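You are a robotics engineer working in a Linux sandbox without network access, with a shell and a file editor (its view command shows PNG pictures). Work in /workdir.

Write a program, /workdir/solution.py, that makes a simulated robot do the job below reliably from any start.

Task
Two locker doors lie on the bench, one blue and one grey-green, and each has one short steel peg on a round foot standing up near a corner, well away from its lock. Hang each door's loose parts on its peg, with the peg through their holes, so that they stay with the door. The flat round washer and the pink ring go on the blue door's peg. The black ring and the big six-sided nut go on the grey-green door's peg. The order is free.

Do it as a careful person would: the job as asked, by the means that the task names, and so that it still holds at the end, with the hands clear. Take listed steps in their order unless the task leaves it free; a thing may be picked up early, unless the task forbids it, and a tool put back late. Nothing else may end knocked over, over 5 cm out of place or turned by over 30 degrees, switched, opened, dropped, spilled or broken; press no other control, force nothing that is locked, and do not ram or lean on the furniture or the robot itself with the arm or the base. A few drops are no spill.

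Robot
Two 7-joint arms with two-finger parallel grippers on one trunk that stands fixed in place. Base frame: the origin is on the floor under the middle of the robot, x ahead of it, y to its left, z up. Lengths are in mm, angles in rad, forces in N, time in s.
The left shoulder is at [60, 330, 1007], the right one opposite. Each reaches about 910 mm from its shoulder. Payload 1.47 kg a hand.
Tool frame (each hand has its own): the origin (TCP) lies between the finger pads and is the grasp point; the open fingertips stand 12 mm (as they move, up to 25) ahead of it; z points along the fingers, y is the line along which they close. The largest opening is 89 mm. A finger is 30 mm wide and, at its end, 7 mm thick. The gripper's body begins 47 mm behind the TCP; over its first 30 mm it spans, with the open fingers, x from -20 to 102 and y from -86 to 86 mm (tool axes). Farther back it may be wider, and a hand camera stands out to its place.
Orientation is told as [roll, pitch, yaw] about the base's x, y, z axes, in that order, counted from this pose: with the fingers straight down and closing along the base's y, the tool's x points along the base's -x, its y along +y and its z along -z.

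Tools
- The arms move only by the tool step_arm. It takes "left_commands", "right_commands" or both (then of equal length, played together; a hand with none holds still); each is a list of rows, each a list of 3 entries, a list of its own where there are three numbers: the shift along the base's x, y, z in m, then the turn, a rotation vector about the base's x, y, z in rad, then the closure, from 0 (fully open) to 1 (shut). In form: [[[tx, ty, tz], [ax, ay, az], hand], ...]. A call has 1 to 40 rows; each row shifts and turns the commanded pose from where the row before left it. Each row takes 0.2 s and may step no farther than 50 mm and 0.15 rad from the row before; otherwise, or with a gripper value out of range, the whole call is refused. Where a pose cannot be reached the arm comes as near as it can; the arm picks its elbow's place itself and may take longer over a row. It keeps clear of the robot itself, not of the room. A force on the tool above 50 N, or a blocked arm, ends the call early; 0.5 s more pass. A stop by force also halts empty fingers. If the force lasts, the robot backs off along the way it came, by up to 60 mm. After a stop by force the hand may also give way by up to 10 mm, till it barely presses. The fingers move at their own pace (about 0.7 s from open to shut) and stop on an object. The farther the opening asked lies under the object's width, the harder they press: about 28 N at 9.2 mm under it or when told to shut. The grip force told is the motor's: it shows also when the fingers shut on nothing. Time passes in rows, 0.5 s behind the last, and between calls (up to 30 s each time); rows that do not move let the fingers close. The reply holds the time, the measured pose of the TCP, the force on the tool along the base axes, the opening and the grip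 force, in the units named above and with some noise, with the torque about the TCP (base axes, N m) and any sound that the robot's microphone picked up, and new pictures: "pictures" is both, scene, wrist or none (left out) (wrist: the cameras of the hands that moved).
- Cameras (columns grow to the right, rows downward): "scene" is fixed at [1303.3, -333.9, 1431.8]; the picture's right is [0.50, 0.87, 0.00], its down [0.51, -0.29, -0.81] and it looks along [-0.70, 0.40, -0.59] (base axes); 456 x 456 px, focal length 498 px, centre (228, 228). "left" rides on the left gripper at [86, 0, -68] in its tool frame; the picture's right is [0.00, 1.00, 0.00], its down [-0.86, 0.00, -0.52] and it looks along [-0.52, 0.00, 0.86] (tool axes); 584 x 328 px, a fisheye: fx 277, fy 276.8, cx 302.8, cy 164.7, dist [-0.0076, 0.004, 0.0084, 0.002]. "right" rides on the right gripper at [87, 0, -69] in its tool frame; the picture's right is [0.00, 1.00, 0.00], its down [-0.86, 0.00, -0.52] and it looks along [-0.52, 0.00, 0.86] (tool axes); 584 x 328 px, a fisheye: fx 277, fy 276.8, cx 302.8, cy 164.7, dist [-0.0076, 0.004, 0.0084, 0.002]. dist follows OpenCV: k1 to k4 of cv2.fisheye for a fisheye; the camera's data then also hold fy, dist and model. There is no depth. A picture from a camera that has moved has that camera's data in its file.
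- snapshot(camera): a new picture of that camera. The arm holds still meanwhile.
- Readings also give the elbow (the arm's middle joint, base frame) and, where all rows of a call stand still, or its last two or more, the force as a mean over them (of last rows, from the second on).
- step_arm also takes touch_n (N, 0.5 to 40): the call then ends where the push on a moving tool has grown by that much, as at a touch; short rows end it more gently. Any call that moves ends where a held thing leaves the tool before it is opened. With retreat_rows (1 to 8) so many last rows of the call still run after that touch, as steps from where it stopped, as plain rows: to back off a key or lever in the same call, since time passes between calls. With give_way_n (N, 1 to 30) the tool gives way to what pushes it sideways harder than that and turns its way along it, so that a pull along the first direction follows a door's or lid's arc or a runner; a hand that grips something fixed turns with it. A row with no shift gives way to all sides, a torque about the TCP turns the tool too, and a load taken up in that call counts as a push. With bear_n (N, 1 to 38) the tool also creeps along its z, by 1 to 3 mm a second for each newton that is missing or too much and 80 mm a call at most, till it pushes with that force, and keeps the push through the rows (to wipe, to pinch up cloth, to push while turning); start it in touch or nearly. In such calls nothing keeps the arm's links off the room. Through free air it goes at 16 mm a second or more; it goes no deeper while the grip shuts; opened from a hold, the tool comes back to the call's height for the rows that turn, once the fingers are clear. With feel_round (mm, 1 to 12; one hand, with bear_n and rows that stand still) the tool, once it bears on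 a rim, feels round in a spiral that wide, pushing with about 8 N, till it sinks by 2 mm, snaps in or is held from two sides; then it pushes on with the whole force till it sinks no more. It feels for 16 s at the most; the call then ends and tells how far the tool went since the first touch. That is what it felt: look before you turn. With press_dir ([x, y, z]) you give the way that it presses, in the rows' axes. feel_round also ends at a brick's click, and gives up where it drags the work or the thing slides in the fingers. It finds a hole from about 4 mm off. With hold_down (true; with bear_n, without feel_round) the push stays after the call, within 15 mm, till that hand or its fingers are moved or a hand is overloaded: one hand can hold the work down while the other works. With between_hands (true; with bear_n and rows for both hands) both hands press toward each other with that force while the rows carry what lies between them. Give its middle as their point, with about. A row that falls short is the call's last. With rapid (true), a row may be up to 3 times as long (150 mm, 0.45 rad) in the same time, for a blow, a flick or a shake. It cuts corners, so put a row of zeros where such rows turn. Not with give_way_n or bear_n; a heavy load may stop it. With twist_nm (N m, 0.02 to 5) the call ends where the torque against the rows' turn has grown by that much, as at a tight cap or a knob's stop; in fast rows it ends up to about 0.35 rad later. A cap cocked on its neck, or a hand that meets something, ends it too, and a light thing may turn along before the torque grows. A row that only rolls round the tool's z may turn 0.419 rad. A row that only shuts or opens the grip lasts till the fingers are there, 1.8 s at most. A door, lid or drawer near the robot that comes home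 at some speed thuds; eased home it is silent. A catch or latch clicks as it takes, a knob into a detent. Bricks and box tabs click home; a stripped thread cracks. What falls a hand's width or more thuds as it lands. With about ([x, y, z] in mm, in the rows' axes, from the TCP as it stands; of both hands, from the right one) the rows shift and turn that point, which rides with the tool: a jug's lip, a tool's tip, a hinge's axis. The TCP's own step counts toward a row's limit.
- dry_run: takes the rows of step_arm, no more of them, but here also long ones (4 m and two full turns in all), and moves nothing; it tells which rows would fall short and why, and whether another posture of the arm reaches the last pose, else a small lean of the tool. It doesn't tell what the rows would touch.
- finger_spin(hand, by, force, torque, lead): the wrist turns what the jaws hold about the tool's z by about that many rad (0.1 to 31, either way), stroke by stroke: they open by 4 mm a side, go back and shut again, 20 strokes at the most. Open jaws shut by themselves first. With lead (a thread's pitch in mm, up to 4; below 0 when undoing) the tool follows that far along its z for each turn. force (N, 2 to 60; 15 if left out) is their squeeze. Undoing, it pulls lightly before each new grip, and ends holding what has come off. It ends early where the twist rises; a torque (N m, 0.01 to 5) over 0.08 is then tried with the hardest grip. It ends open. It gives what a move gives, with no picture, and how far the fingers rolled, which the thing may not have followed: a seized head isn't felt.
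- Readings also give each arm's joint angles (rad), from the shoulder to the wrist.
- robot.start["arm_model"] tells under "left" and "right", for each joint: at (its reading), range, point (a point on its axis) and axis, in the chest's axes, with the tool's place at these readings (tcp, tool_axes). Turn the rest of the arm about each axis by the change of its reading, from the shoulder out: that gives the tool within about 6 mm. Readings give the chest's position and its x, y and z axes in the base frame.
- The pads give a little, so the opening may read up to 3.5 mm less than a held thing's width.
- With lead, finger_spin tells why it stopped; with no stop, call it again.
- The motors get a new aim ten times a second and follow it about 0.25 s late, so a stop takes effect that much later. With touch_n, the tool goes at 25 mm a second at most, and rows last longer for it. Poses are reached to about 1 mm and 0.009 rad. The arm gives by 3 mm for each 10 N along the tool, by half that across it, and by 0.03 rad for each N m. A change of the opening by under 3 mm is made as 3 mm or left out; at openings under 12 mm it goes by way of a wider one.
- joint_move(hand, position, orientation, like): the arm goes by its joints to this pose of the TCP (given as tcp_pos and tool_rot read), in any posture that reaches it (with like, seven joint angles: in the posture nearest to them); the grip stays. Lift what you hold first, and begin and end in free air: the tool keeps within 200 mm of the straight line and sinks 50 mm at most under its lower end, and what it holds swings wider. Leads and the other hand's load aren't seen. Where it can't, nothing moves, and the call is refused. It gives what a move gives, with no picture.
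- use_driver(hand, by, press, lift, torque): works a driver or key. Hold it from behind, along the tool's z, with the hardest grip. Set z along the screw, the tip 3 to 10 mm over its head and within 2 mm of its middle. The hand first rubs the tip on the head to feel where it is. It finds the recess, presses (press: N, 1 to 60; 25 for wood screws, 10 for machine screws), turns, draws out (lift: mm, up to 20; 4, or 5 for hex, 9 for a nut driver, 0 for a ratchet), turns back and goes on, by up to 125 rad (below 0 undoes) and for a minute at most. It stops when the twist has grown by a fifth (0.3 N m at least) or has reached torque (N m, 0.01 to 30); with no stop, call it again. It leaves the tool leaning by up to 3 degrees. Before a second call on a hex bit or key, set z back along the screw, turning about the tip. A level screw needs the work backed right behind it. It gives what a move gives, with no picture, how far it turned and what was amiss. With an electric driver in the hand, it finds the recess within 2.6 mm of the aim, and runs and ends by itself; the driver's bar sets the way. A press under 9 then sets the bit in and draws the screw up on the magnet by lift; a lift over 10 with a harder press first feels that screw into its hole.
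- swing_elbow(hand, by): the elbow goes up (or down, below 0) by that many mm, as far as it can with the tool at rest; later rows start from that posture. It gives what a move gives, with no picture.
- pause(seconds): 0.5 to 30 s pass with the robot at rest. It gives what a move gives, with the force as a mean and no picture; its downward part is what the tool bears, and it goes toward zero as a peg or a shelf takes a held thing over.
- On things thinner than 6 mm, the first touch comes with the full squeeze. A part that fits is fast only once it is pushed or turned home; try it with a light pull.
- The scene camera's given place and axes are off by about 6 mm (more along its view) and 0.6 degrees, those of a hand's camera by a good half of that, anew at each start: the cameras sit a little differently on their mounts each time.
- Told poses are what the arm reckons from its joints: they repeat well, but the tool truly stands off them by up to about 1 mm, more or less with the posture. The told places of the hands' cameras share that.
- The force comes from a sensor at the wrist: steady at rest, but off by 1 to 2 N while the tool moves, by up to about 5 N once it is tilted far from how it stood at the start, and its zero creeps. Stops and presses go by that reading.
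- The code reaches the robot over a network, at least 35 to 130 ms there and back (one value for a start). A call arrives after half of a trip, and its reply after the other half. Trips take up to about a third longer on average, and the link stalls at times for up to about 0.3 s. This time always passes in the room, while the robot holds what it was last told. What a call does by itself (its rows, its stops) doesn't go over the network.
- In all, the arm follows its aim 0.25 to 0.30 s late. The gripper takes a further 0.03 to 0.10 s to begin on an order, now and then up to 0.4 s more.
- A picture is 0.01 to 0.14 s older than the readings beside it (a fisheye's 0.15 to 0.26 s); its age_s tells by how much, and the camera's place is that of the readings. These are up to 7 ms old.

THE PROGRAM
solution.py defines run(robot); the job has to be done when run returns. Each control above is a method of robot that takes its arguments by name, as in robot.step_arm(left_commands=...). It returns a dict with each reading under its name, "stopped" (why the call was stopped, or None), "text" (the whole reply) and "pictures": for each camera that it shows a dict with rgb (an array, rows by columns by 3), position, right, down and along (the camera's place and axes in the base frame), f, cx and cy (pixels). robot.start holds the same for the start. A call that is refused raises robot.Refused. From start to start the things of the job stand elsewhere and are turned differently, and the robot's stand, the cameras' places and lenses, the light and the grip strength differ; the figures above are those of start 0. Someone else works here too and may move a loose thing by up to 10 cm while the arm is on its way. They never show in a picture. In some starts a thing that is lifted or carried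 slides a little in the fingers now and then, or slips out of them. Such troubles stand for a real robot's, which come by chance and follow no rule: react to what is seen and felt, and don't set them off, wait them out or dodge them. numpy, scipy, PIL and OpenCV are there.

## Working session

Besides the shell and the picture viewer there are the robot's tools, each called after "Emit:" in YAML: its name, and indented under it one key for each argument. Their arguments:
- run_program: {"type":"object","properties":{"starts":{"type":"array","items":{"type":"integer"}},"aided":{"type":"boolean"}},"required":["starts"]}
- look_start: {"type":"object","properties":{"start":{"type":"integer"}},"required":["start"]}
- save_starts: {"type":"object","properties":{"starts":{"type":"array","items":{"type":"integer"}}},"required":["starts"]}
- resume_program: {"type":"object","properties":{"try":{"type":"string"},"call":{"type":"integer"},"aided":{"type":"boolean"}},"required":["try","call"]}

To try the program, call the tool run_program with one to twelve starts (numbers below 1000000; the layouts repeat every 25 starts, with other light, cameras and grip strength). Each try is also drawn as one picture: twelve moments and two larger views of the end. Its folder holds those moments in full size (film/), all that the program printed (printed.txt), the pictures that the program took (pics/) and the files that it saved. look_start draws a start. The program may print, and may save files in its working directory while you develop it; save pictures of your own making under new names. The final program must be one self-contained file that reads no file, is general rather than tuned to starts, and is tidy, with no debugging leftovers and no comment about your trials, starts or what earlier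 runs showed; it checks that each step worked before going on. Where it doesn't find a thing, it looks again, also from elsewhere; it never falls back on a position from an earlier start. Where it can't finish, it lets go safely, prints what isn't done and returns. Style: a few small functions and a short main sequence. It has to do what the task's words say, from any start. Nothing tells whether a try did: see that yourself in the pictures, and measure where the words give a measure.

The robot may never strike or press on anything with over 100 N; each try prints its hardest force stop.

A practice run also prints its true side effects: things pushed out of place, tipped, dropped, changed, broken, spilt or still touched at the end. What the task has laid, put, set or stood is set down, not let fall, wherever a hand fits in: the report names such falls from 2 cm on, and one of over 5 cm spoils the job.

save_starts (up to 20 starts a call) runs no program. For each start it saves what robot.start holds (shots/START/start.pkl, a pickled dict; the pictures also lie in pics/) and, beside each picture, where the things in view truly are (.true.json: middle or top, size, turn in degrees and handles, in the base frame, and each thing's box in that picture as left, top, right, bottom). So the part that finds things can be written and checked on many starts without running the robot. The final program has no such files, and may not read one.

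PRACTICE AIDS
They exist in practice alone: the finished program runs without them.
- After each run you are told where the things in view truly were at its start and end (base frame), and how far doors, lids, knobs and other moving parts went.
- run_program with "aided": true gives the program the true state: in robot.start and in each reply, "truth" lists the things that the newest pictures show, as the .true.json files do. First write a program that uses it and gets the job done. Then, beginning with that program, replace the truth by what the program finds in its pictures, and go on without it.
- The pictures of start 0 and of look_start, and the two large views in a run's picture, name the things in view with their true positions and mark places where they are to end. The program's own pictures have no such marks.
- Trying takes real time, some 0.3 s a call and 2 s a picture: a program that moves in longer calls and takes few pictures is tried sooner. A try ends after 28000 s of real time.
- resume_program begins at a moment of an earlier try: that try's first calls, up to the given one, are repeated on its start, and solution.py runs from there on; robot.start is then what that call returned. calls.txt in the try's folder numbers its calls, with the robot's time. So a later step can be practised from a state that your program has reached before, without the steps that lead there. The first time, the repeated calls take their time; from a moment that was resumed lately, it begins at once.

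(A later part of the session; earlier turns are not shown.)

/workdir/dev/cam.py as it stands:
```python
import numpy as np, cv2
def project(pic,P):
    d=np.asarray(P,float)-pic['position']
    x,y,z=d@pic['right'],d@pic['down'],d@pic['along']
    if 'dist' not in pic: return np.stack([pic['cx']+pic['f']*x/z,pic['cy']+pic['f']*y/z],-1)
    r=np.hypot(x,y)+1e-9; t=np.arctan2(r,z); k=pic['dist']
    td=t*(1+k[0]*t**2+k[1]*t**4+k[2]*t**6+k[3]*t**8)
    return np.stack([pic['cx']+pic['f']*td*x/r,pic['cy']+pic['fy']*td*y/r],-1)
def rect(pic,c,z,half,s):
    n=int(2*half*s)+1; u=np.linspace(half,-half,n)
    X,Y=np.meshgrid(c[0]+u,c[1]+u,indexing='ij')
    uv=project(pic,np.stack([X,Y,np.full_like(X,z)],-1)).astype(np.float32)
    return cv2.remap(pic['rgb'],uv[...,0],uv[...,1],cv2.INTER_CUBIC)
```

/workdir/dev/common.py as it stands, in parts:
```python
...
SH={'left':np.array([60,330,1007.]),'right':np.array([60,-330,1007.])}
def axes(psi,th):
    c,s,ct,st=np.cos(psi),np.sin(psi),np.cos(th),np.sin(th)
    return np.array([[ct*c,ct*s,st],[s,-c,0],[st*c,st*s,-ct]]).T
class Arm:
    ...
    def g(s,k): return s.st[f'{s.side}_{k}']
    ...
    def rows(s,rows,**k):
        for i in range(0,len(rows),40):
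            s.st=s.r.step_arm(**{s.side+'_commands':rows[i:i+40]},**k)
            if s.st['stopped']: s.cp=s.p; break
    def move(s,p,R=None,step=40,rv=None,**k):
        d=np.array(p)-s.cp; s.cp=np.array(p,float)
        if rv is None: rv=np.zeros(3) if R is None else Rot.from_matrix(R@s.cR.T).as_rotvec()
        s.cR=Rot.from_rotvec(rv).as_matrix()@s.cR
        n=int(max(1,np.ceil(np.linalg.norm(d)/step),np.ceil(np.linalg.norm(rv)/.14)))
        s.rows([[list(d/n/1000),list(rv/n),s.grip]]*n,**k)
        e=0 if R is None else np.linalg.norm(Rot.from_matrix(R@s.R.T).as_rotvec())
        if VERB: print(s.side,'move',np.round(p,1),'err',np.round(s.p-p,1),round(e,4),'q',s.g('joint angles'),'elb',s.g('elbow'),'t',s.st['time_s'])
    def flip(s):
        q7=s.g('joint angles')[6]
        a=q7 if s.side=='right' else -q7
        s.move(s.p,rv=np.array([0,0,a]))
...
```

Emit:
run_program:
  starts: [0]
  aided: true

```text
start 0: the program ran to its end; ended at 254 s after 90 calls; force stops 0; side effects: none; picture: runs/007_start0/film.png
truly, at the start (base frame, mm): washer middle [722.0, 383.0, 781.0], turned 85.0 degrees; blue locker door's stay stud middle [754.0, 145.0, 796.0], turned -90.0 degrees; handle ring middle [624.0, 8.0, 786.0], turned -152.0 degrees; black handle ring middle [850.0, -165.0, 786.0], turned -94.0 degrees; teal locker door's stay stud middle [754.0, -325.0, 796.0], turned -90.0 degrees; big nut middle [692.0, -120.0, 786.0], turned -154.0 degrees; near latch rod of the blue locker door middle [756.0, -13.0, 793.0], slid to 0.0 (shut 0.0, open 16.0)
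truly, at the end (base frame, mm): washer middle [722.0, 383.0, 781.0], turned 85.0 degrees; blue locker door's stay stud middle [754.0, 145.0, 796.0], turned -90.0 degrees; handle ring middle [624.0, 8.0, 786.0], turned -152.0 degrees; black handle ring middle [850.0, -165.0, 786.0], turned -94.0 degrees; teal locker door's stay stud middle [754.0, -325.0, 796.0], turned -90.0 degrees; big nut middle [692.0, -120.0, 786.0], turned -154.0 degrees; left bench drawer middle [741.0, 303.0, 650.0], slid to 0.0 (shut 0.0, open 328.0); blue lock cover middle [1044.0, 325.0, 798.0], turned -88.0 degrees; blue locker door middle [894.0, 60.0, 795.0], turned -90.0 degrees; latch spindle of the blue locker door middle [894.0, 15.0, 809.0], turned to 0.0 degrees (shut 0.0, open 60.0); near latch rod of the blue locker door middle [756.0, -13.0, 793.0], slid to 0.0 (shut 0.0, open 16.0); vice jaw middle [1000.0, 600.0, 850.0], slid to 0.0 (shut 0.0, open 80.0); near latch rod of the teal locker door middle [756.0, -483.0, 793.0], slid to 0.0 (shut 0.0, open 16.0); far latch rod of the blue locker door middle [1032.0, -13.0, 793.0], slid to 0.0 (shut 0.0, open 16.0); vice screw bar middle [1000.0, 675.0, 826.0], turned to 0.0 degrees (shut 0.0, open 200.0)
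truly, parts that move: near latch rod of the blue locker door slides from 0 (shut) to 16 (open) mm: 0 at the start, 0 to 0 on the way, 0 at the end; middle bench drawer slides from 0 (shut) to 328 (open) mm: 0 at the start, 0 to 0 on the way, 0 at the end; latch spindle of the blue locker door turns from 0 (shut) to 60 (open) degrees: 0 at the start, 0 to 0 on the way, 0 at the end; near latch rod of the teal locker door slides from 0 (shut) to 16 (open) mm: 0 at the start, 0 to 0 on the way, 0 at the end; far latch rod of the blue locker door slides from 0 (shut) to 16 (open) mm: -0 at the start, -0 to -0 on the way, 0 at the end; left bench drawer slides from 0 (shut) to 328 (open) mm: 0 at the start, 0 to 0 on the way, 0 at the end; vice jaw slides from 0 (shut) to 80 (open) mm: 0 at the start, 0 to 0 on the way, 0 at the end; vice screw bar turns from 0 (shut) to 200 (open) degrees: 0 at the start, 0 to 0 on the way, 0 at the end
SIDE 0 27 3.0 out 8.6 [-0.1, 0.9, 0.4] [0.01, -0.01, 0.02]
SIDE 0 22 8.0 out 9.3 [-0.3, 0.8, 0.7] [0.01, -0.01, 0.0]
SIDE 0 16 14.0 out 15.8 [0.0, 0.7, 0.3] [0.0, 0.03, -0.01]
SIDE 0 10 20.0 out 15.7 [-0.2, 0.7, -0.1] [0.05, -0.02, 0.01]
SIDE 0 2 28.0 out 15.7 [-0.1, 0.8, 0.3] [0.02, -0.01, 0.01]
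SIDE 0.9 26 6.4 out 9.4 [0.3, 2.2, 0.4] [-0.14, 0.1, -0.23]
SIDE 0.9 20 16.1 out 9.2 [0.3, 2.7, 0.3] [-0.12, 0.09, -0.2]
SIDE 0.9 14 25.7 out 15.9 [0.4, 2.1, 0.4] [-0.14, 0.1, -0.21]
SIDE 0.9 8 35.4 out 15.9 [0.3, 2.5, 0.0] [-0.19, 0.05, -0.27]
SIDE 0.9 2 45.0 out 15.7 [0.4, 2.0, 0.5] [-0.19, 0.08, -0.25]
UNDER 30 corner below rim by 13.7 [1.4, 0.1, 0.2] [0.0, 0.05, -0.04] [1.232, 0.99, -1.077, 1.953, -0.756, -0.347, 1.613]
UNDER 50 corner below rim by 27.7 [0.7, 0.4, 0.2] [-0.02, -0.01, -0.05] [1.145, 1.021, -1.004, 1.871, -0.702, -0.326, 1.555]
UNDER 70 corner below rim by 27.9 [0.1, 0.0, 0.3] [0.01, 0.0, 0.0] [1.056, 1.009, -0.927, 1.798, -0.675, -0.284, 1.484]
UNDER 90 corner below rim by 27.9 [0.6, 0.3, 0.4] [-0.02, -0.01, -0.04] [0.967, 1.005, -0.845, 1.716, -0.651, -0.237, 1.412]
UNDER 110 corner below rim by 27.8 [0.4, 0.2, 0.3] [-0.02, -0.04, -0.06] [0.878, 1.011, -0.761, 1.628, -0.623, -0.19, 1.339]
UNDER 130 corner below rim by 27.7 [1.0, 0.5, 0.8] [-0.02, 0.08, -0.06] [0.789, 1.026, -0.675, 1.532, -0.595, -0.14, 1.264]
UNDER 150 corner below rim by 22.6 [-0.1, 0.0, -0.1] [-0.02, 0.02, -0.03] [0.707, 1.033, -0.593, 1.447, -0.571, -0.089, 1.183]
BESIDE 35 corner above bench 16.2 [0.1, 0.9, 0.1] [-0.08, -0.01, -0.09]
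BESIDE 50 corner above bench -0.5 [0.3, 0.7, -0.1] [-0.08, -0.03, -0.1]
BESIDE 65 corner above bench -0.5 [0.0, 0.4, -0.2] [-0.05, -0.09, -0.08]
BESIDE 80 corner above bench -0.7 [0.4, 0.2, 0.3] [-0.03, 0.0, -0.06]
TILT 0.6 corner above bench -0.9 [0.2, 0.2, 0.1] [-0.04, -0.01, -0.03] [-0.194, 0.838, 0.225, 1.553, -0.63, 0.192, 0.489]
TILT 0.8 corner above bench -0.7 [0.3, 0.7, 0.0] [-0.07, -0.01, -0.07] [0.091, 0.834, -0.195, 1.679, -0.665, -0.213, 0.728]
TILT 1.0 corner above bench -0.5 [0.3, 0.0, 0.4] [-0.01, -0.02, -0.04] [0.407, 0.99, -0.59, 1.768, -0.389, -0.6, 0.764]
TILT 1.1 corner above bench -0.3 [0.5, 0.6, 0.3] [-0.07, -0.09, -0.08] [0.473, 1.073, -0.648, 1.789, -0.215, -0.737, 0.714]
TILT 1.2 corner above bench -0.1 [0.3, 0.4, 0.1] [-0.05, -0.07, -0.06] [0.499, 1.152, -0.663, 1.784, -0.072, -0.855, 0.667]
```

```bash
cd /workdir; cat > solution.py <<'EOF'
exec(open('/workdir/dev/common.py').read())
def truth(r): return {t['name']:t for t in r['truth']}
def run(robot):
    TT=truth(robot.start); T={n:np.array(t['centre']) for n,t in TT.items()}
    log=[]
    def look(a,point,psi,th,rng,tag,ang=0.):
        R=axes(psi,th); d=np.array([-np.sin(.545+ang),0,np.cos(.545+ang)])
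        p=np.array(point)-R@(np.array([86,0,-69])+rng*d)
        a.move(p,R); a.rows([[[0,0,0],[0,0,0],a.grip]]*2,pictures='wrist')
        pic=dict(a.st['pictures'][a.side]); pic.update(tag=tag,p=a.p,R=a.R,side=a.side,truth=a.st.get('truth'),q=a.g('joint angles'),err=np.linalg.norm(a.p-p)); log.append(pic)
        print(tag,np.round(p),round(pic['err'],1),pic['q'])
    H={s:Arm(robot,s) for s in('left','right')}
    park={'left':[450,520,1020],'right':[450,-520,1020]}
    for s,a in H.items(): a.move(park[s]); a.flip(); a.move(park[s],axes(0,0))
    for s,views,names in (('right',[(610,-430),(610,-170),(830,-100),(830,-330)],["teal locker door's stay stud",'big nut','black handle ring','handle ring']),('left',[(610,430),(610,150),(830,150),(830,430)],["blue locker door's stay stud",'washer'])):
        a=H[s]
        for x,y in views: look(a,[x,y,780],0,.545,290,'survey')
        for n in names:
            c=T[n].copy(); c[2]=TT[n]['foot_top_z'][1] if 'stud' not in n else 795
            d=c-SH[s]; psi=np.arctan2(d[1],d[0]); far=np.hypot(*d[:2])
            th=.35 if far<770 else .6 if far<830 else .9
            if 'stud' in n:
                for dp,t,r,an in ((0,.35,180,0),(-.9,.35,170,.1),(0,0,170,.1),(.9,.35,170,.1),(0,.6,170,.1)): look(a,c,psi+dp,t,r,n,an)
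            else: look(a,c,psi,th,180,n,0.05)
        a.move(a.cp+[0,0,60]); a.move(park[s],axes(0,0))
    pickle.dump((TT,log),open('log.pkl','wb'))
EOF
```

```text
(no output)
```

Emit:
run_program:
  starts: [1,3,4,5,8,9]
  aided: true

```text
start 1: the program ran to its end; ended at 96 s after 54 calls; force stops 0; side effects: none; picture: runs/008_start1/film.png
truly, at the start (base frame, mm): washer middle [817.0, 439.0, 781.0], turned 64.0 degrees; blue locker door's stay stud middle [720.0, 110.0, 796.0], turned -90.0 degrees; handle ring middle [727.0, -167.0, 786.0], turned 129.0 degrees; black handle ring middle [853.0, -186.0, 786.0], turned 6.0 degrees; teal locker door's stay stud middle [720.0, -360.0, 796.0], turned -90.0 degrees; big nut middle [668.0, -209.0, 786.0], turned 70.0 degrees; near latch rod of the teal locker door middle [722.0, -518.0, 793.0], slid to 0.0 (shut 0.0, open 16.0); near latch rod of the blue locker door middle [722.0, -48.0, 793.0], slid to 0.0 (shut 0.0, open 16.0); teal locker door middle [860.0, -445.0, 795.0], turned -90.0 degrees; lock cover middle [860.0, -490.0, 804.0], turned -90.0 degrees; middle bench drawer middle [740.0, -190.0, 650.0], slid to 0.0 (shut 0.0, open 328.0); latch spindle of the blue locker door middle [860.0, -20.0, 809.0], turned to 0.0 degrees (shut 0.0, open 60.0)
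truly, at the end (base frame, mm): washer middle [817.0, 439.0, 781.0], turned 64.0 degrees; blue locker door's stay stud middle [720.0, 110.0, 796.0], turned -90.0 degrees; handle ring middle [727.0, -167.0, 786.0], turned 129.0 degrees; black handle ring middle [853.0, -186.0, 786.0], turned 6.0 degrees; teal locker door's stay stud middle [720.0, -360.0, 796.0], turned -90.0 degrees; big nut middle [668.0, -209.0, 786.0], turned 70.0 degrees; near latch rod of the teal locker door middle [722.0, -518.0, 793.0], slid to 0.0 (shut 0.0, open 16.0)
truly, parts that move: near latch rod of the teal locker door slides from 0 (shut) to 16 (open) mm: 0 at the start, 0 to 0 on the way, 0 at the end; near latch rod of the blue locker door slides from 0 (shut) to 16 (open) mm: 0 at the start, 0 to 0 on the way, 0 at the end; middle bench drawer slides from 0 (shut) to 328 (open) mm: 0 at the start, 0 to 0 on the way, 0 at the end; latch spindle of the blue locker door turns from 0 (shut) to 60 (open) degrees: 0 at the start, 0 to 0 on the way, 0 at the end; right bench drawer slides from 0 (shut) to 328 (open) mm: 0 at the start, 0 to 0 on the way, 0 at the end; far latch rod of the blue locker door slides from 0 (shut) to 16 (open) mm: -0 at the start, -0 to -0 on the way, -0 at the end; far latch rod of the teal locker door slides from 0 (shut) to 16 (open) mm: 0 at the start, 0 to 0 on the way, 0 at the end; left bench drawer slides from 0 (shut) to 328 (open) mm: 0 at the start, 0 to 0 on the way, 0 at the end
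survey [ 572. -430.  966.] 0.6 [-2.358, 0.197, 2.147, 2.386, -0.12, 0.333, -0.15]
survey [ 572. -170.  966.] 0.7 [-2.299, 0.059, 2.627, 2.299, -0.496, 0.417, 0.724]
survey [ 792. -100.  966.] 0.5 [-2.485, -0.778, 2.651, 1.211, 0.22, 0.702, 0.248]
survey [ 792. -330.  966.] 0.3 [-2.649, -0.661, 2.489, 1.461, 0.614, 0.635, -0.356]
teal locker door's stay stud [ 698. -359.  877.] 1.2 [-2.573, -0.562, 2.449, 1.808, 0.597, 0.6, -0.384]
teal locker door's stay stud [ 715. -354.  863.] 0.7 [-2.361, -0.89, 2.143, 1.567, 0.569, 0.85, 0.672]
teal locker door's stay stud [ 736. -361.  862.] 0.7 [-2.808, -0.96, 2.443, 1.075, 0.578, 1.286, -0.25]
teal locker door's stay stud [ 715. -366.  863.] 0.7 [-2.731, -0.744, 2.405, 1.532, 0.944, 1.018, -1.511]
teal locker door's stay stud [ 696. -359.  859.] 0.6 [-2.358, -0.646, 2.302, 1.95, 1.312, 0.333, -0.948]
big nut [ 655. -212.  873.] 0.5 [-2.037, -0.621, 2.133, 1.927, 0.871, 0.649, -0.569]
black handle ring [ 821. -192.  866.] 0.3 [-2.433, -1.009, 2.353, 1.307, 1.075, 0.576, -0.579]
handle ring [ 714. -170.  872.] 0.9 [-2.194, -0.794, 2.232, 1.62, 0.887, 0.763, -0.515]
survey [572. 430. 966.] 0.7 [0.356, -0.126, -0.56, 2.386, 0.14, 0.33, -0.337]
survey [572. 150. 966.] 0.5 [0.365, -0.028, 0.0, 2.274, -0.471, 0.422, 0.752]
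survey [792. 150. 966.] 0.9 [0.25, 0.658, 0.024, 1.325, -0.255, 0.646, 0.431]
survey [792. 430. 966.] 0.5 [-0.272, 0.592, 0.159, 1.447, -0.009, 0.569, -0.157]
blue locker door's stay stud [699. 117. 877.] 1.1 [0.155, 0.56, 0.192, 1.669, -0.175, 0.576, 0.11]
blue locker door's stay stud [717. 117. 863.] 0.7 [-0.147, 0.796, 0.543, 1.388, -0.117, 0.841, -0.932]
blue locker door's stay stud [735. 105. 862.] 0.7 [0.26, 1.098, 0.183, 0.66, -0.169, 1.389, 0.051]
blue locker door's stay stud [714. 106. 863.] 0.8 [0.497, 0.73, -0.124, 1.377, -0.279, 0.86, 1.157]
blue locker door's stay stud [697. 118. 859.] 0.4 [0.127, 0.534, 0.169, 1.909, -0.431, 0.113, 0.339]
washer [804. 437. 863.] 0.7 [-0.257, 0.866, 0.178, 1.194, -0.192, 0.744, 0.093]

start 3: the program ran to its end; ended at 93 s after 54 calls; force stops 0; side effects: none; picture: runs/008_start3/film.png
truly, at the start (base frame, mm): washer middle [691.0, 162.0, 781.0], turned -142.0 degrees; blue locker door's stay stud middle [620.0, 53.0, 796.0], turned -90.0 degrees; handle ring middle [583.0, -253.0, 786.0], turned 119.0 degrees; black handle ring middle [929.0, -218.0, 786.0], turned -167.0 degrees; teal locker door's stay stud middle [620.0, -417.0, 796.0], turned -90.0 degrees; big nut middle [500.0, -285.0, 786.0], turned -174.0 degrees; slotted screw middle [660.0, -547.0, 822.0], turned 90.0 degrees; near latch rod of the blue locker door middle [622.0, -105.0, 793.0], slid to 0.0 (shut 0.0, open 16.0); near latch rod of the teal locker door middle [622.0, -575.0, 793.0], slid to 0.0 (shut 0.0, open 16.0); middle bench drawer middle [640.0, -240.0, 650.0], slid to 0.0 (shut 0.0, open 328.0); teal locker door middle [760.0, -502.0, 795.0], turned -90.0 degrees; lock cover middle [760.0, -547.0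, 804.0], turned -90.0 degrees; latch spindle of the blue locker door middle [760.0, -77.0, 809.0], turned to 0.0 degrees (shut 0.0, open 60.0); blue locker door middle [760.0, -32.0, 795.0], turned -90.0 degrees
truly, at the end (base frame, mm): washer middle [691.0, 162.0, 781.0], turned -142.0 degrees; blue locker door's stay stud middle [620.0, 53.0, 796.0], turned -90.0 degrees; handle ring middle [583.0, -253.0, 786.0], turned 119.0 degrees; black handle ring middle [929.0, -218.0, 786.0], turned -167.0 degrees; teal locker door's stay stud middle [620.0, -417.0, 796.0], turned -90.0 degrees; big nut middle [500.0, -285.0, 786.0], turned -174.0 degrees; slotted screw middle [660.0, -547.0, 822.0], turned 90.0 degrees; near latch rod of the teal locker door middle [622.0, -575.0, 793.0], slid to 0.0 (shut 0.0, open 16.0); lock cover middle [760.0, -547.0, 804.0], turned -90.0 degrees; teal locker door middle [760.0, -502.0, 795.0], turned -90.0 degrees
truly, parts that move: near latch rod of the blue locker door slides from 0 (shut) to 16 (open) mm: 0 at the start, 0 to 0 on the way, 0 at the end; near latch rod of the teal locker door slides from 0 (shut) to 16 (open) mm: 0 at the start, 0 to 0 on the way, 0 at the end; middle bench drawer slides from 0 (shut) to 328 (open) mm: 0 at the start, 0 to 0 on the way, 0 at the end; latch spindle of the blue locker door turns from 0 (shut) to 60 (open) degrees: 0 at the start, 0 to 0 on the way, 0 at the end; far latch rod of the teal locker door slides from 0 (shut) to 16 (open) mm: 0 at the start, 0 to 0 on the way, 0 at the end; right bench drawer slides from 0 (shut) to 328 (open) mm: 0 at the start, 0 to 0 on the way, 0 at the end; far latch rod of the blue locker door slides from 0 (shut) to 16 (open) mm: -0 at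 the start, -0 to -0 on the way, -0 at the end; vice jaw slides from 0 (shut) to 80 (open) mm: 0 at the start, 0 to 0 on the way, 0 at the end
survey [ 572. -430.  966.] 0.8 [0.766, -0.195, -0.979, 2.386, -0.101, 0.332, -0.162]
survey [ 572. -170.  966.] 1.2 [0.691, -0.058, -0.368, 2.302, -0.476, 0.41, 0.712]
survey [ 792. -100.  966.] 0.7 [0.527, 0.735, -0.286, 1.222, 0.009, 0.688, 0.358]
survey [ 792. -330.  966.] 0.4 [0.133, 0.565, -0.169, 1.491, 0.161, 0.55, -0.098]
teal locker door's stay stud [ 598. -414.  877.] 0.0 [0.112, 0.18, -0.262, 2.236, 0.108, 0.384, -0.079]
teal locker door's stay stud [ 616. -410.  863.] 0.6 [0.489, 0.37, -0.588, 2.033, -0.159, 0.609, 1.127]
teal locker door's stay stud [ 636. -419.  862.] 1.2 [0.047, 0.492, -0.239, 1.698, 0.136, 0.967, -0.089]
teal locker door's stay stud [ 614. -422.  863.] 0.7 [-0.278, 0.314, 0.038, 2.016, 0.461, 0.663, -1.328]
teal locker door's stay stud [ 596. -413.  859.] 0.4 [0.021, 0.208, -0.061, 2.4, 0.684, -0.08, -0.581]
big nut [ 487. -286.  873.] 0.6 [0.618, -0.19, -0.552, 2.651, -0.288, 0.312, 0.218]
black handle ring [ 876. -225.  853.] 1.8 [0.218, 1.014, -0.051, 1.265, 0.543, -0.044, -0.469]
handle ring [ 570. -255.  872.] 1.1 [0.747, 0.119, -0.59, 2.353, 0.168, 0.346, -0.122]
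survey [572. 430. 966.] 1.5 [-0.108, -0.106, -0.094, 2.382, 0.283, 0.344, -0.443]
survey [572. 150. 966.] 1.0 [-0.07, -0.033, 0.433, 2.276, -0.438, 0.417, 0.728]
survey [792. 150. 966.] 0.8 [-0.002, 0.693, 0.391, 1.307, -0.583, 0.71, 0.597]
survey [792. 430. 966.] 0.5 [-0.541, 0.651, 0.518, 1.435, -0.363, 0.602, 0.049]
blue locker door's stay stud [600.  63. 877.] 0.9 [-0.161, 0.419, 0.649, 1.988, -0.487, 0.501, 0.34]
blue locker door's stay stud [618.  61. 863.] 1.4 [-0.445, 0.754, 0.983, 1.766, -0.466, 0.742, -0.707]
blue locker door's stay stud [635.  46. 862.] 1.6 [0.049, 0.77, 0.597, 1.363, -0.443, 1.143, 0.241]
blue locker door's stay stud [613.  50. 863.] 1.5 [0.258, 0.51, 0.335, 1.752, -0.648, 0.803, 1.414]
blue locker door's stay stud [598.  64. 859.] 1.6 [-0.005, 0.387, 0.37, 2.147, -0.956, 0.058, 0.785]
washer [678. 165. 863.] 1.6 [-0.307, 0.567, 0.63, 1.824, -0.59, 0.557, 0.387]

start 4: the program ran to its end; ended at 92 s after 54 calls; force stops 0; side effects: none; picture: runs/008_start4/film.png
truly, at the start (base frame, mm): washer middle [602.0, 218.0, 781.0], turned 139.0 degrees; blue locker door's stay stud middle [670.0, 63.0, 796.0], turned -90.0 degrees; handle ring middle [586.0, -300.0, 786.0], turned -41.0 degrees; black handle ring middle [869.0, -281.0, 786.0], turned -61.0 degrees; teal locker door's stay stud middle [670.0, -407.0, 796.0], turned -90.0 degrees; big nut middle [551.0, -500.0, 786.0], turned -176.0 degrees; near latch rod of the blue locker door middle [672.0, -95.0, 793.0], slid to 0.0 (shut 0.0, open 16.0); slotted screw middle [710.0, -537.0, 822.0], turned 90.0 degrees; latch spindle of the blue locker door middle [810.0, -67.0, 809.0], turned to 0.0 degrees (shut 0.0, open 60.0); near latch rod of the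 teal locker door middle [672.0, -565.0, 793.0], slid to 0.0 (shut 0.0, open 16.0); blue locker door middle [810.0, -22.0, 795.0], turned -90.0 degrees; lock cover middle [810.0, -537.0, 804.0], turned -90.0 degrees; teal locker door middle [810.0, -492.0, 795.0], turned -90.0 degrees
truly, at the end (base frame, mm): washer middle [602.0, 218.0, 781.0], turned 139.0 degrees; blue locker door's stay stud middle [670.0, 63.0, 796.0], turned -90.0 degrees; handle ring middle [586.0, -300.0, 786.0], turned -41.0 degrees; black handle ring middle [869.0, -281.0, 786.0], turned -61.0 degrees; teal locker door's stay stud middle [670.0, -407.0, 796.0], turned -90.0 degrees; big nut middle [551.0, -500.0, 786.0], turned -176.0 degrees; near latch rod of the teal locker door middle [672.0, -565.0, 793.0], slid to 0.0 (shut 0.0, open 16.0); slotted screw middle [710.0, -537.0, 822.0], turned 90.0 degrees; lock cover middle [810.0, -537.0, 804.0], turned -90.0 degrees; teal locker door middle [810.0, -492.0, 795.0], turned -90.0 degrees
truly, parts that move: near latch rod of the blue locker door slides from 0 (shut) to 16 (open) mm: 0 at the start, 0 to 0 on the way, 0 at the end; latch spindle of the blue locker door turns from 0 (shut) to 60 (open) degrees: 0 at the start, 0 to 0 on the way, 0 at the end; near latch rod of the teal locker door slides from 0 (shut) to 16 (open) mm: 0 at the start, 0 to 0 on the way, 0 at the end; middle bench drawer slides from 0 (shut) to 328 (open) mm: 0 at the start, 0 to 0 on the way, 0 at the end; far latch rod of the teal locker door slides from 0 (shut) to 16 (open) mm: 0 at the start, 0 to 0 on the way, 0 at the end; far latch rod of the blue locker door slides from 0 (shut) to 16 (open) mm: -0 at the start, -0 to -0 on the way, -0 at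 the end; right bench drawer slides from 0 (shut) to 328 (open) mm: 0 at the start, 0 to 0 on the way, 0 at the end; left bench drawer slides from 0 (shut) to 328 (open) mm: 0 at the start, 0 to 0 on the way, 0 at the end
survey [ 572. -430.  966.] 0.9 [-0.737, -0.117, 0.536, 2.367, 0.443, 0.37, -0.562]
survey [ 572. -170.  966.] 0.9 [-0.988, -0.206, 1.309, 2.32, 0.031, 0.363, 0.339]
survey [ 792. -100.  966.] 1.3 [-2.351, -0.846, 2.417, 1.204, 0.475, 0.735, 0.126]
survey [ 792. -330.  966.] 1.2 [-2.663, -0.658, 2.51, 1.464, 0.6, 0.623, -0.347]
teal locker door's stay stud [ 648. -404.  877.] 1.0 [-2.543, -0.428, 2.386, 2.016, 0.569, 0.51, -0.394]
teal locker door's stay stud [ 666. -400.  863.] 1.2 [-2.295, -0.784, 2.084, 1.798, 0.539, 0.75, 0.661]
teal locker door's stay stud [ 686. -409.  862.] 1.1 [-2.775, -0.777, 2.436, 1.408, 0.52, 1.147, -0.286]
teal locker door's stay stud [ 664. -412.  863.] 1.3 [-2.731, -0.595, 2.389, 1.759, 0.906, 0.925, -1.56]
teal locker door's stay stud [ 646. -404.  859.] 1.3 [-2.395, -0.496, 2.328, 2.119, 1.34, 0.229, -1.03]
big nut [ 538. -496.  873.] 0.9 [-2.114, -0.387, 1.796, 2.328, 0.808, 0.483, -0.586]
black handle ring [ 836. -283.  866.] 1.6 [-2.569, -1.019, 2.37, 1.283, 1.056, 0.565, -0.555]
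handle ring [ 573. -301.  872.] 1.3 [-1.822, -0.337, 1.899, 2.316, 0.709, 0.442, -0.508]
survey [572. 430. 966.] 1.2 [0.646, -0.166, -0.855, 2.384, -0.021, 0.335, -0.22]
survey [572. 150. 966.] 1.1 [0.609, -0.031, -0.243, 2.269, -0.483, 0.435, 0.757]
survey [792. 150. 966.] 1.2 [0.426, 0.665, -0.222, 1.328, -0.023, 0.637, 0.302]
survey [792. 430. 966.] 1.0 [-0.096, 0.588, -0.07, 1.44, 0.201, 0.583, -0.281]
blue locker door's stay stud [650.  72. 877.] 1.0 [0.389, 0.456, 0.024, 1.822, -0.028, 0.511, 0.021]
blue locker door's stay stud [668.  70. 863.] 1.4 [0.014, 0.649, 0.396, 1.567, 0.084, 0.77, -1.059]
blue locker door's stay stud [685.  57. 862.] 1.7 [0.386, 0.862, 0.049, 1.07, -0.044, 1.21, 0.016]
blue locker door's stay stud [663.  59. 863.] 1.4 [0.742, 0.635, -0.312, 1.562, -0.15, 0.777, 1.089]
blue locker door's stay stud [648.  73. 859.] 1.0 [0.286, 0.445, 0.101, 2.054, -0.251, 0.045, 0.194]
washer [589. 221. 863.] 1.5 [0.024, 0.188, 0.173, 2.265, -0.073, 0.34, 0.052]

start 5: the program ran to its end; ended at 96 s after 54 calls; force stops 0; side effects: none; picture: runs/008_start5/film.png
truly, at the start (base frame, mm): washer middle [710.0, 529.0, 781.0], turned 172.0 degrees; blue locker door's stay stud middle [620.0, 184.0, 796.0], turned -90.0 degrees; handle ring middle [548.0, -88.0, 786.0], turned 84.0 degrees; black handle ring middle [766.0, -102.0, 786.0], turned 127.0 degrees; teal locker door's stay stud middle [620.0, -286.0, 796.0], turned -90.0 degrees; big nut middle [596.0, -142.0, 786.0], turned -3.0 degrees; near latch rod of the blue locker door middle [622.0, 26.0, 793.0], slid to 0.0 (shut 0.0, open 16.0); near latch rod of the teal locker door middle [622.0, -444.0, 793.0], slid to 0.0 (shut 0.0, open 16.0)
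truly, at the end (base frame, mm): washer middle [710.0, 529.0, 781.0], turned 172.0 degrees; blue locker door's stay stud middle [620.0, 184.0, 796.0], turned -90.0 degrees; handle ring middle [548.0, -88.0, 786.0], turned 84.0 degrees; black handle ring middle [766.0, -102.0, 786.0], turned 127.0 degrees; teal locker door's stay stud middle [620.0, -286.0, 796.0], turned -90.0 degrees; big nut middle [596.0, -142.0, 786.0], turned -3.0 degrees; near latch rod of the teal locker door middle [622.0, -444.0, 793.0], slid to 0.0 (shut 0.0, open 16.0); slotted screw middle [660.0, -416.0, 822.0], turned 90.0 degrees; lock cover middle [760.0, -416.0, 804.0], turned -90.0 degrees; teal locker door middle [760.0, -371.0, 795.0], turned -90.0 degrees; right bench drawer middle [640.0, -684.0, 650.0], slid to 0.0 (shut 0.0, open 328.0)
truly, parts that move: near latch rod of the blue locker door slides from 0 (shut) to 16 (open) mm: 0 at the start, 0 to 0 on the way, 0 at the end; near latch rod of the teal locker door slides from 0 (shut) to 16 (open) mm: 0 at the start, 0 to 0 on the way, 0 at the end; right bench drawer slides from 0 (shut) to 328 (open) mm: 0 at the start, 0 to 0 on the way, 0 at the end; middle bench drawer slides from 0 (shut) to 328 (open) mm: 0 at the start, 0 to 0 on the way, 0 at the end; far latch rod of the teal locker door slides from 0 (shut) to 16 (open) mm: 0 at the start, 0 to 0 on the way, 0 at the end; latch spindle of the blue locker door turns from 0 (shut) to 60 (open) degrees: 0 at the start, 0 to 0 on the way, 0 at the end; far latch rod of the blue locker door slides from 0 (shut) to 16 (open) mm: -0 at the start, -0 to -0 on the way, -0 at the end; left bench drawer slides from 0 (shut) to 328 (open) mm: 0 at the start, 0 to 0 on the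 way, 0 at the end
survey [ 572. -430.  966.] 0.6 [0.777, -0.195, -0.991, 2.391, -0.11, 0.325, -0.161]
survey [ 572. -170.  966.] 1.5 [0.695, -0.058, -0.372, 2.306, -0.489, 0.403, 0.717]
survey [ 792. -100.  966.] 1.0 [0.536, 0.733, -0.297, 1.23, 0.016, 0.681, 0.353]
survey [ 792. -330.  966.] 0.9 [0.141, 0.564, -0.178, 1.497, 0.166, 0.545, -0.105]
teal locker door's stay stud [ 598. -288.  877.] 1.3 [0.255, 0.161, -0.176, 2.26, 0.07, 0.375, -0.056]
teal locker door's stay stud [ 615. -280.  863.] 0.6 [0.616, 0.332, -0.476, 2.053, -0.244, 0.609, 1.183]
teal locker door's stay stud [ 636. -285.  862.] 0.8 [0.206, 0.471, -0.152, 1.726, 0.087, 0.953, -0.059]
teal locker door's stay stud [ 616. -292.  863.] 0.8 [-0.133, 0.305, 0.131, 2.04, 0.429, 0.644, -1.319]
teal locker door's stay stud [ 596. -288.  859.] 1.2 [0.23, 0.197, -0.045, 2.426, 0.625, -0.094, -0.529]
big nut [ 583. -146.  873.] 1.1 [0.815, 0.236, -0.475, 2.203, 0.251, 0.384, -0.182]
black handle ring [ 753. -106.  872.] 0.7 [0.564, 0.78, -0.353, 1.353, 0.361, 0.709, -0.204]
handle ring [536. -94. 872.] 0.7 [0.904, 0.162, -0.435, 2.292, 0.166, 0.358, -0.119]
survey [572. 430. 966.] 1.2 [0.747, -0.187, -0.962, 2.388, -0.073, 0.33, -0.188]
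survey [572. 150. 966.] 1.0 [0.689, -0.031, -0.325, 2.274, -0.483, 0.424, 0.752]
survey [792. 150. 966.] 1.0 [0.449, 0.668, -0.255, 1.335, 0.019, 0.628, 0.274]
survey [792. 430. 966.] 1.4 [-0.077, 0.592, -0.098, 1.442, 0.237, 0.583, -0.309]
blue locker door's stay stud [598. 190. 877.] 1.1 [0.297, 0.208, -0.044, 2.197, 0.019, 0.38, -0.016]
blue locker door's stay stud [617. 191. 863.] 1.1 [-0.024, 0.358, 0.206, 1.972, 0.363, 0.656, -1.265]
blue locker door's stay stud [636. 180. 862.] 0.6 [0.325, 0.524, -0.084, 1.639, 0.045, 0.983, -0.035]
blue locker door's stay stud [614. 179. 863.] 0.6 [0.714, 0.374, -0.4, 1.983, -0.257, 0.628, 1.189]
blue locker door's stay stud [596. 190. 859.] 0.4 [0.194, 0.23, 0.0, 2.395, -0.347, -0.089, 0.297]
washer [697. 525. 863.] 1.6 [-0.414, 0.557, 0.133, 1.716, -0.119, 0.524, 0.07]

start 8: the program ran to its end; ended at 88 s after 54 calls; force stops 0; side effects: none; picture: runs/008_start8/film.png
truly, at the start (base frame, mm): washer middle [664.0, 369.0, 781.0], turned 79.0 degrees; blue locker door's stay stud middle [591.0, 145.0, 796.0], turned -90.0 degrees; handle ring middle [728.0, -143.0, 786.0], turned -111.0 degrees; black handle ring middle [906.0, -168.0, 786.0], turned -151.0 degrees; teal locker door's stay stud middle [591.0, -325.0, 796.0], turned -90.0 degrees; big nut middle [537.0, -160.0, 786.0], turned 75.0 degrees; slotted screw middle [631.0, -455.0, 822.0], turned 90.0 degrees; near latch rod of the teal locker door middle [593.0, -483.0, 793.0], slid to 0.0 (shut 0.0, open 16.0); teal locker door middle [731.0, -410.0, 795.0], turned -90.0 degrees; lock cover middle [731.0, -455.0, 804.0], turned -90.0 degrees; near latch rod of the blue locker door middle [593.0, -13.0, 793.0], slid to 0.0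 (shut 0.0, open 16.0); middle bench drawer middle [640.0, -190.0, 650.0], slid to 0.0 (shut 0.0, open 328.0); latch spindle of the blue locker door middle [731.0, 15.0, 809.0], turned to 0.0 degrees (shut 0.0, open 60.0); blue locker door middle [731.0, 60.0, 795.0], turned -90.0 degrees; far latch rod of the teal locker door middle [869.0, -483.0, 793.0], slid to 0.0 (shut 0.0, open 16.0)
truly, at the end (base frame, mm): washer middle [664.0, 369.0, 781.0], turned 79.0 degrees; blue locker door's stay stud middle [591.0, 145.0, 796.0], turned -90.0 degrees; handle ring middle [728.0, -143.0, 786.0], turned -111.0 degrees; black handle ring middle [906.0, -168.0, 786.0], turned -151.0 degrees; teal locker door's stay stud middle [591.0, -325.0, 796.0], turned -90.0 degrees; big nut middle [537.0, -160.0, 786.0], turned 75.0 degrees; near latch rod of the teal locker door middle [593.0, -483.0, 793.0], slid to 0.0 (shut 0.0, open 16.0); slotted screw middle [631.0, -455.0, 822.0], turned 90.0 degrees; lock cover middle [731.0, -455.0, 804.0], turned -90.0 degrees; teal locker door middle [731.0, -410.0, 795.0], turned -90.0 degrees; right bench drawer middle [640.0, -684.0, 650.0], slid to 0.0 (shut 0.0, open 328.0)
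truly, parts that move: near latch rod of the teal locker door slides from 0 (shut) to 16 (open) mm: 0 at the start, 0 to 0 on the way, 0 at the end; near latch rod of the blue locker door slides from 0 (shut) to 16 (open) mm: 0 at the start, 0 to 0 on the way, 0 at the end; middle bench drawer slides from 0 (shut) to 328 (open) mm: 0 at the start, 0 to 0 on the way, 0 at the end; latch spindle of the blue locker door turns from 0 (shut) to 60 (open) degrees: 0 at the start, 0 to 0 on the way, 0 at the end; far latch rod of the teal locker door slides from 0 (shut) to 16 (open) mm: 0 at the start, 0 to 0 on the way, 0 at the end; right bench drawer slides from 0 (shut) to 328 (open) mm: 0 at the start, 0 to 0 on the way, 0 at the end; far latch rod of the blue locker door slides from 0 (shut) to 16 (open) mm: -0 at the start, -0 to -0 on the way, -0 at the end; left bench drawer slides from 0 (shut) to 328 (open) mm: 0 at the start, 0 to 0 on the way, 0 at the end
survey [ 572. -430.  966.] 1.0 [-2.337, 0.197, 2.126, 2.382, -0.119, 0.335, -0.147]
survey [ 572. -170.  966.] 1.0 [-2.278, 0.056, 2.606, 2.293, -0.489, 0.419, 0.719]
survey [ 792. -100.  966.] 1.3 [-2.477, -0.784, 2.635, 1.204, 0.239, 0.71, 0.241]
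survey [ 792. -330.  966.] 0.8 [-2.655, -0.663, 2.494, 1.456, 0.609, 0.641, -0.349]
teal locker door's stay stud [ 569. -325.  877.] 1.6 [-2.142, -0.136, 2.168, 2.361, 0.279, 0.363, -0.201]
teal locker door's stay stud [ 586. -319.  863.] 1.3 [-1.934, -0.49, 1.998, 2.168, 0.262, 0.583, 0.836]
teal locker door's stay stud [ 607. -325.  862.] 1.8 [-2.496, -0.478, 2.419, 1.852, 0.382, 0.955, -0.255]
teal locker door's stay stud [ 586. -331.  863.] 1.6 [-2.58, -0.278, 2.471, 2.131, 0.73, 0.719, -1.518]
teal locker door's stay stud [ 567. -325.  859.] 1.3 [-2.339, -0.187, 2.532, 2.403, 1.377, -0.026, -1.155]
big nut [ 524. -165.  873.] 1.0 [-1.438, -0.18, 1.81, 2.412, 0.443, 0.363, -0.328]
black handle ring [ 853. -178.  853.] 1.5 [-2.505, -1.094, 2.532, 1.21, 1.552, 0.225, -1.051]
handle ring [ 715. -147.  872.] 1.2 [-2.143, -0.853, 2.175, 1.571, 0.949, 0.813, -0.532]
survey [572. 430. 966.] 0.8 [-0.133, -0.106, -0.068, 2.375, 0.283, 0.353, -0.442]
survey [572. 150. 966.] 0.9 [-0.086, -0.031, 0.449, 2.271, -0.433, 0.422, 0.721]
survey [792. 150. 966.] 0.8 [-0.01, 0.7, 0.408, 1.295, -0.595, 0.721, 0.6]
survey [792. 430. 966.] 0.9 [-0.552, 0.658, 0.538, 1.424, -0.38, 0.613, 0.056]
blue locker door's stay stud [570. 152. 877.] 0.8 [-0.431, 0.223, 0.757, 2.244, -0.354, 0.4, 0.258]
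blue locker door's stay stud [588. 152. 863.] 1.1 [-0.749, 0.581, 1.072, 2.037, -0.349, 0.637, -0.777]
blue locker door's stay stud [606. 140. 862.] 0.9 [-0.202, 0.562, 0.649, 1.707, -0.396, 1.005, 0.251]
blue locker door's stay stud [584. 141. 863.] 1.0 [0.066, 0.33, 0.382, 2.012, -0.639, 0.724, 1.445]
blue locker door's stay stud [568. 153. 859.] 0.9 [-0.11, 0.222, 0.295, 2.356, -1.07, -0.037, 0.906]
washer [651. 368. 863.] 0.1 [-0.698, 0.419, 0.651, 2.035, -0.525, 0.461, 0.367]

start 9: the program ran to its end; ended at 91 s after 54 calls; force stops 0; side effects: none; picture: runs/008_start9/film.png
truly, at the start (base frame, mm): washer middle [544.0, 185.0, 781.0], turned -83.0 degrees; blue locker door's stay stud middle [620.0, 56.0, 796.0], turned -90.0 degrees; handle ring middle [556.0, -241.0, 786.0], turned 89.0 degrees; black handle ring middle [758.0, -296.0, 786.0], turned 75.0 degrees; teal locker door's stay stud middle [620.0, -414.0, 796.0], turned -90.0 degrees; big nut middle [703.0, -306.0, 786.0], turned 80.0 degrees; near latch rod of the blue locker door middle [622.0, -102.0, 793.0], slid to 0.0 (shut 0.0, open 16.0)
truly, at the end (base frame, mm): washer middle [544.0, 185.0, 781.0], turned -83.0 degrees; blue locker door's stay stud middle [620.0, 56.0, 796.0], turned -90.0 degrees; handle ring middle [556.0, -241.0, 786.0], turned 89.0 degrees; black handle ring middle [758.0, -296.0, 786.0], turned 75.0 degrees; teal locker door's stay stud middle [620.0, -414.0, 796.0], turned -90.0 degrees; big nut middle [703.0, -306.0, 786.0], turned 80.0 degrees; slotted screw middle [660.0, -544.0, 822.0], turned 90.0 degrees; near latch rod of the teal locker door middle [622.0, -572.0, 793.0], slid to 0.0 (shut 0.0, open 16.0);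 lock cover middle [760.0, -544.0, 804.0], turned -90.0 degrees; teal locker door middle [760.0, -499.0, 795.0], turned -90.0 degrees
truly, parts that move: near latch rod of the blue locker door slides from 0 (shut) to 16 (open) mm: 0 at the start, 0 to 0 on the way, 0 at the end; near latch rod of the teal locker door slides from 0 (shut) to 16 (open) mm: 0 at the start, 0 to 0 on the way, 0 at the end; middle bench drawer slides from 0 (shut) to 328 (open) mm: 0 at the start, 0 to 0 on the way, 0 at the end; latch spindle of the blue locker door turns from 0 (shut) to 60 (open) degrees: 0 at the start, 0 to 0 on the way, 0 at the end; right bench drawer slides from 0 (shut) to 328 (open) mm: 0 at the start, 0 to 0 on the way, 0 at the end; far latch rod of the teal locker door slides from 0 (shut) to 16 (open) mm: 0 at the start, 0 to 0 on the way, 0 at the end; far latch rod of the blue locker door slides from 0 (shut) to 16 (open) mm: -0 at the start, -0 to -0 on the way, -0 at the end; vice jaw slides from 0 (shut) to 80 (open) mm: 0 at the start, 0 to 0 on the way, 0 at the end
survey [ 572. -430.  966.] 0.8 [0.855, -0.215, -1.068, 2.381, -0.175, 0.342, -0.105]
survey [ 572. -170.  966.] 0.4 [0.782, -0.056, -0.456, 2.297, -0.475, 0.417, 0.712]
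survey [ 792. -100.  966.] 0.4 [0.56, 0.744, -0.337, 1.223, 0.061, 0.684, 0.333]
survey [ 792. -330.  966.] 0.9 [0.175, 0.569, -0.218, 1.494, 0.204, 0.552, -0.122]
teal locker door's stay stud [ 598. -411.  877.] 1.6 [0.175, 0.182, -0.318, 2.244, 0.127, 0.374, -0.087]
teal locker door's stay stud [ 616. -407.  863.] 1.5 [0.552, 0.386, -0.648, 2.035, -0.11, 0.607, 1.096]
teal locker door's stay stud [ 636. -416.  862.] 1.2 [0.096, 0.499, -0.288, 1.7, 0.162, 0.97, -0.098]
teal locker door's stay stud [ 614. -419.  863.] 0.9 [-0.229, 0.316, -0.009, 2.014, 0.482, 0.674, -1.344]
teal locker door's stay stud [ 596. -410.  859.] 1.5 [0.038, 0.209, -0.058, 2.393, 0.77, -0.086, -0.653]
big nut [ 690. -307.  873.] 0.8 [0.463, 0.471, -0.459, 1.869, 0.382, 0.522, -0.257]
black handle ring [ 745. -297.  872.] 1.4 [0.393, 0.642, -0.417, 1.599, 0.4, 0.623, -0.239]
handle ring [ 543. -243.  872.] 2.1 [0.731, 0.038, -0.546, 2.44, 0.065, 0.319, -0.044]
survey [572. 430. 966.] 0.9 [0.649, -0.168, -0.859, 2.386, -0.019, 0.337, -0.222]
survey [572. 150. 966.] 1.0 [0.618, -0.031, -0.251, 2.269, -0.478, 0.435, 0.754]
survey [792. 150. 966.] 0.6 [0.426, 0.665, -0.22, 1.328, -0.024, 0.637, 0.302]
survey [792. 430. 966.] 1.3 [-0.098, 0.586, -0.066, 1.443, 0.206, 0.579, -0.284]
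blue locker door's stay stud [600.  66. 877.] 0.9 [0.401, 0.332, 0.056, 2.009, -0.047, 0.454, 0.038]
blue locker door's stay stud [618.  64. 863.] 0.9 [0.014, 0.513, 0.41, 1.782, 0.145, 0.693, -1.101]
blue locker door's stay stud [635.  49. 862.] 1.2 [0.403, 0.674, 0.072, 1.393, -0.049, 1.072, 0.023]
blue locker door's stay stud [613.  53. 863.] 1.1 [0.764, 0.492, -0.255, 1.775, -0.267, 0.71, 1.178]
blue locker door's stay stud [598.  67. 859.] 0.8 [0.318, 0.339, 0.086, 2.218, -0.384, -0.014, 0.323]
washer [531. 189. 863.] 1.5 [-0.023, 0.052, 0.311, 2.449, -0.044, 0.291, 0.035]
```

```bash
cd /workdir; cat > dev/data.py <<'EOF'
import pickle,glob,numpy as np
NAMES={'washer':'washer','handle ring':'pink','black handle ring':'black','big nut':'nut',"blue locker door's stay stud":'bluepeg',"teal locker door's stay stud":'tealpeg'}
def load(pat='runs/008_start*/log.pkl'):
    for f in sorted(glob.glob('/workdir/'+pat)):
        TT,log=pickle.load(open(f,'rb'))
        T={NAMES[n]:np.array([*t['centre'][:2],795 if 'stud' in n else t['foot_top_z'][1],t['yaw']]) for n,t in TT.items() if n in NAMES}
        for p in log: p['tag']=NAMES.get(p['tag'],p['tag'])
        yield f.split('/')[-2],T,log
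EOF
python3 -c "
import sys; sys.path.insert(0,'dev')
from cam import *; from data import *
from PIL import Image
rows=[]
for f,T,L in load():
    r=[rect(p,T[p['tag']],T[p['tag']][2],25,2.5) for p in L if p['tag']!='survey']
    rows.append(np.hstack(r))
Image.fromarray(np.vstack(rows)).save('/tmp/a.png')
"
```

```text
(no output)
```

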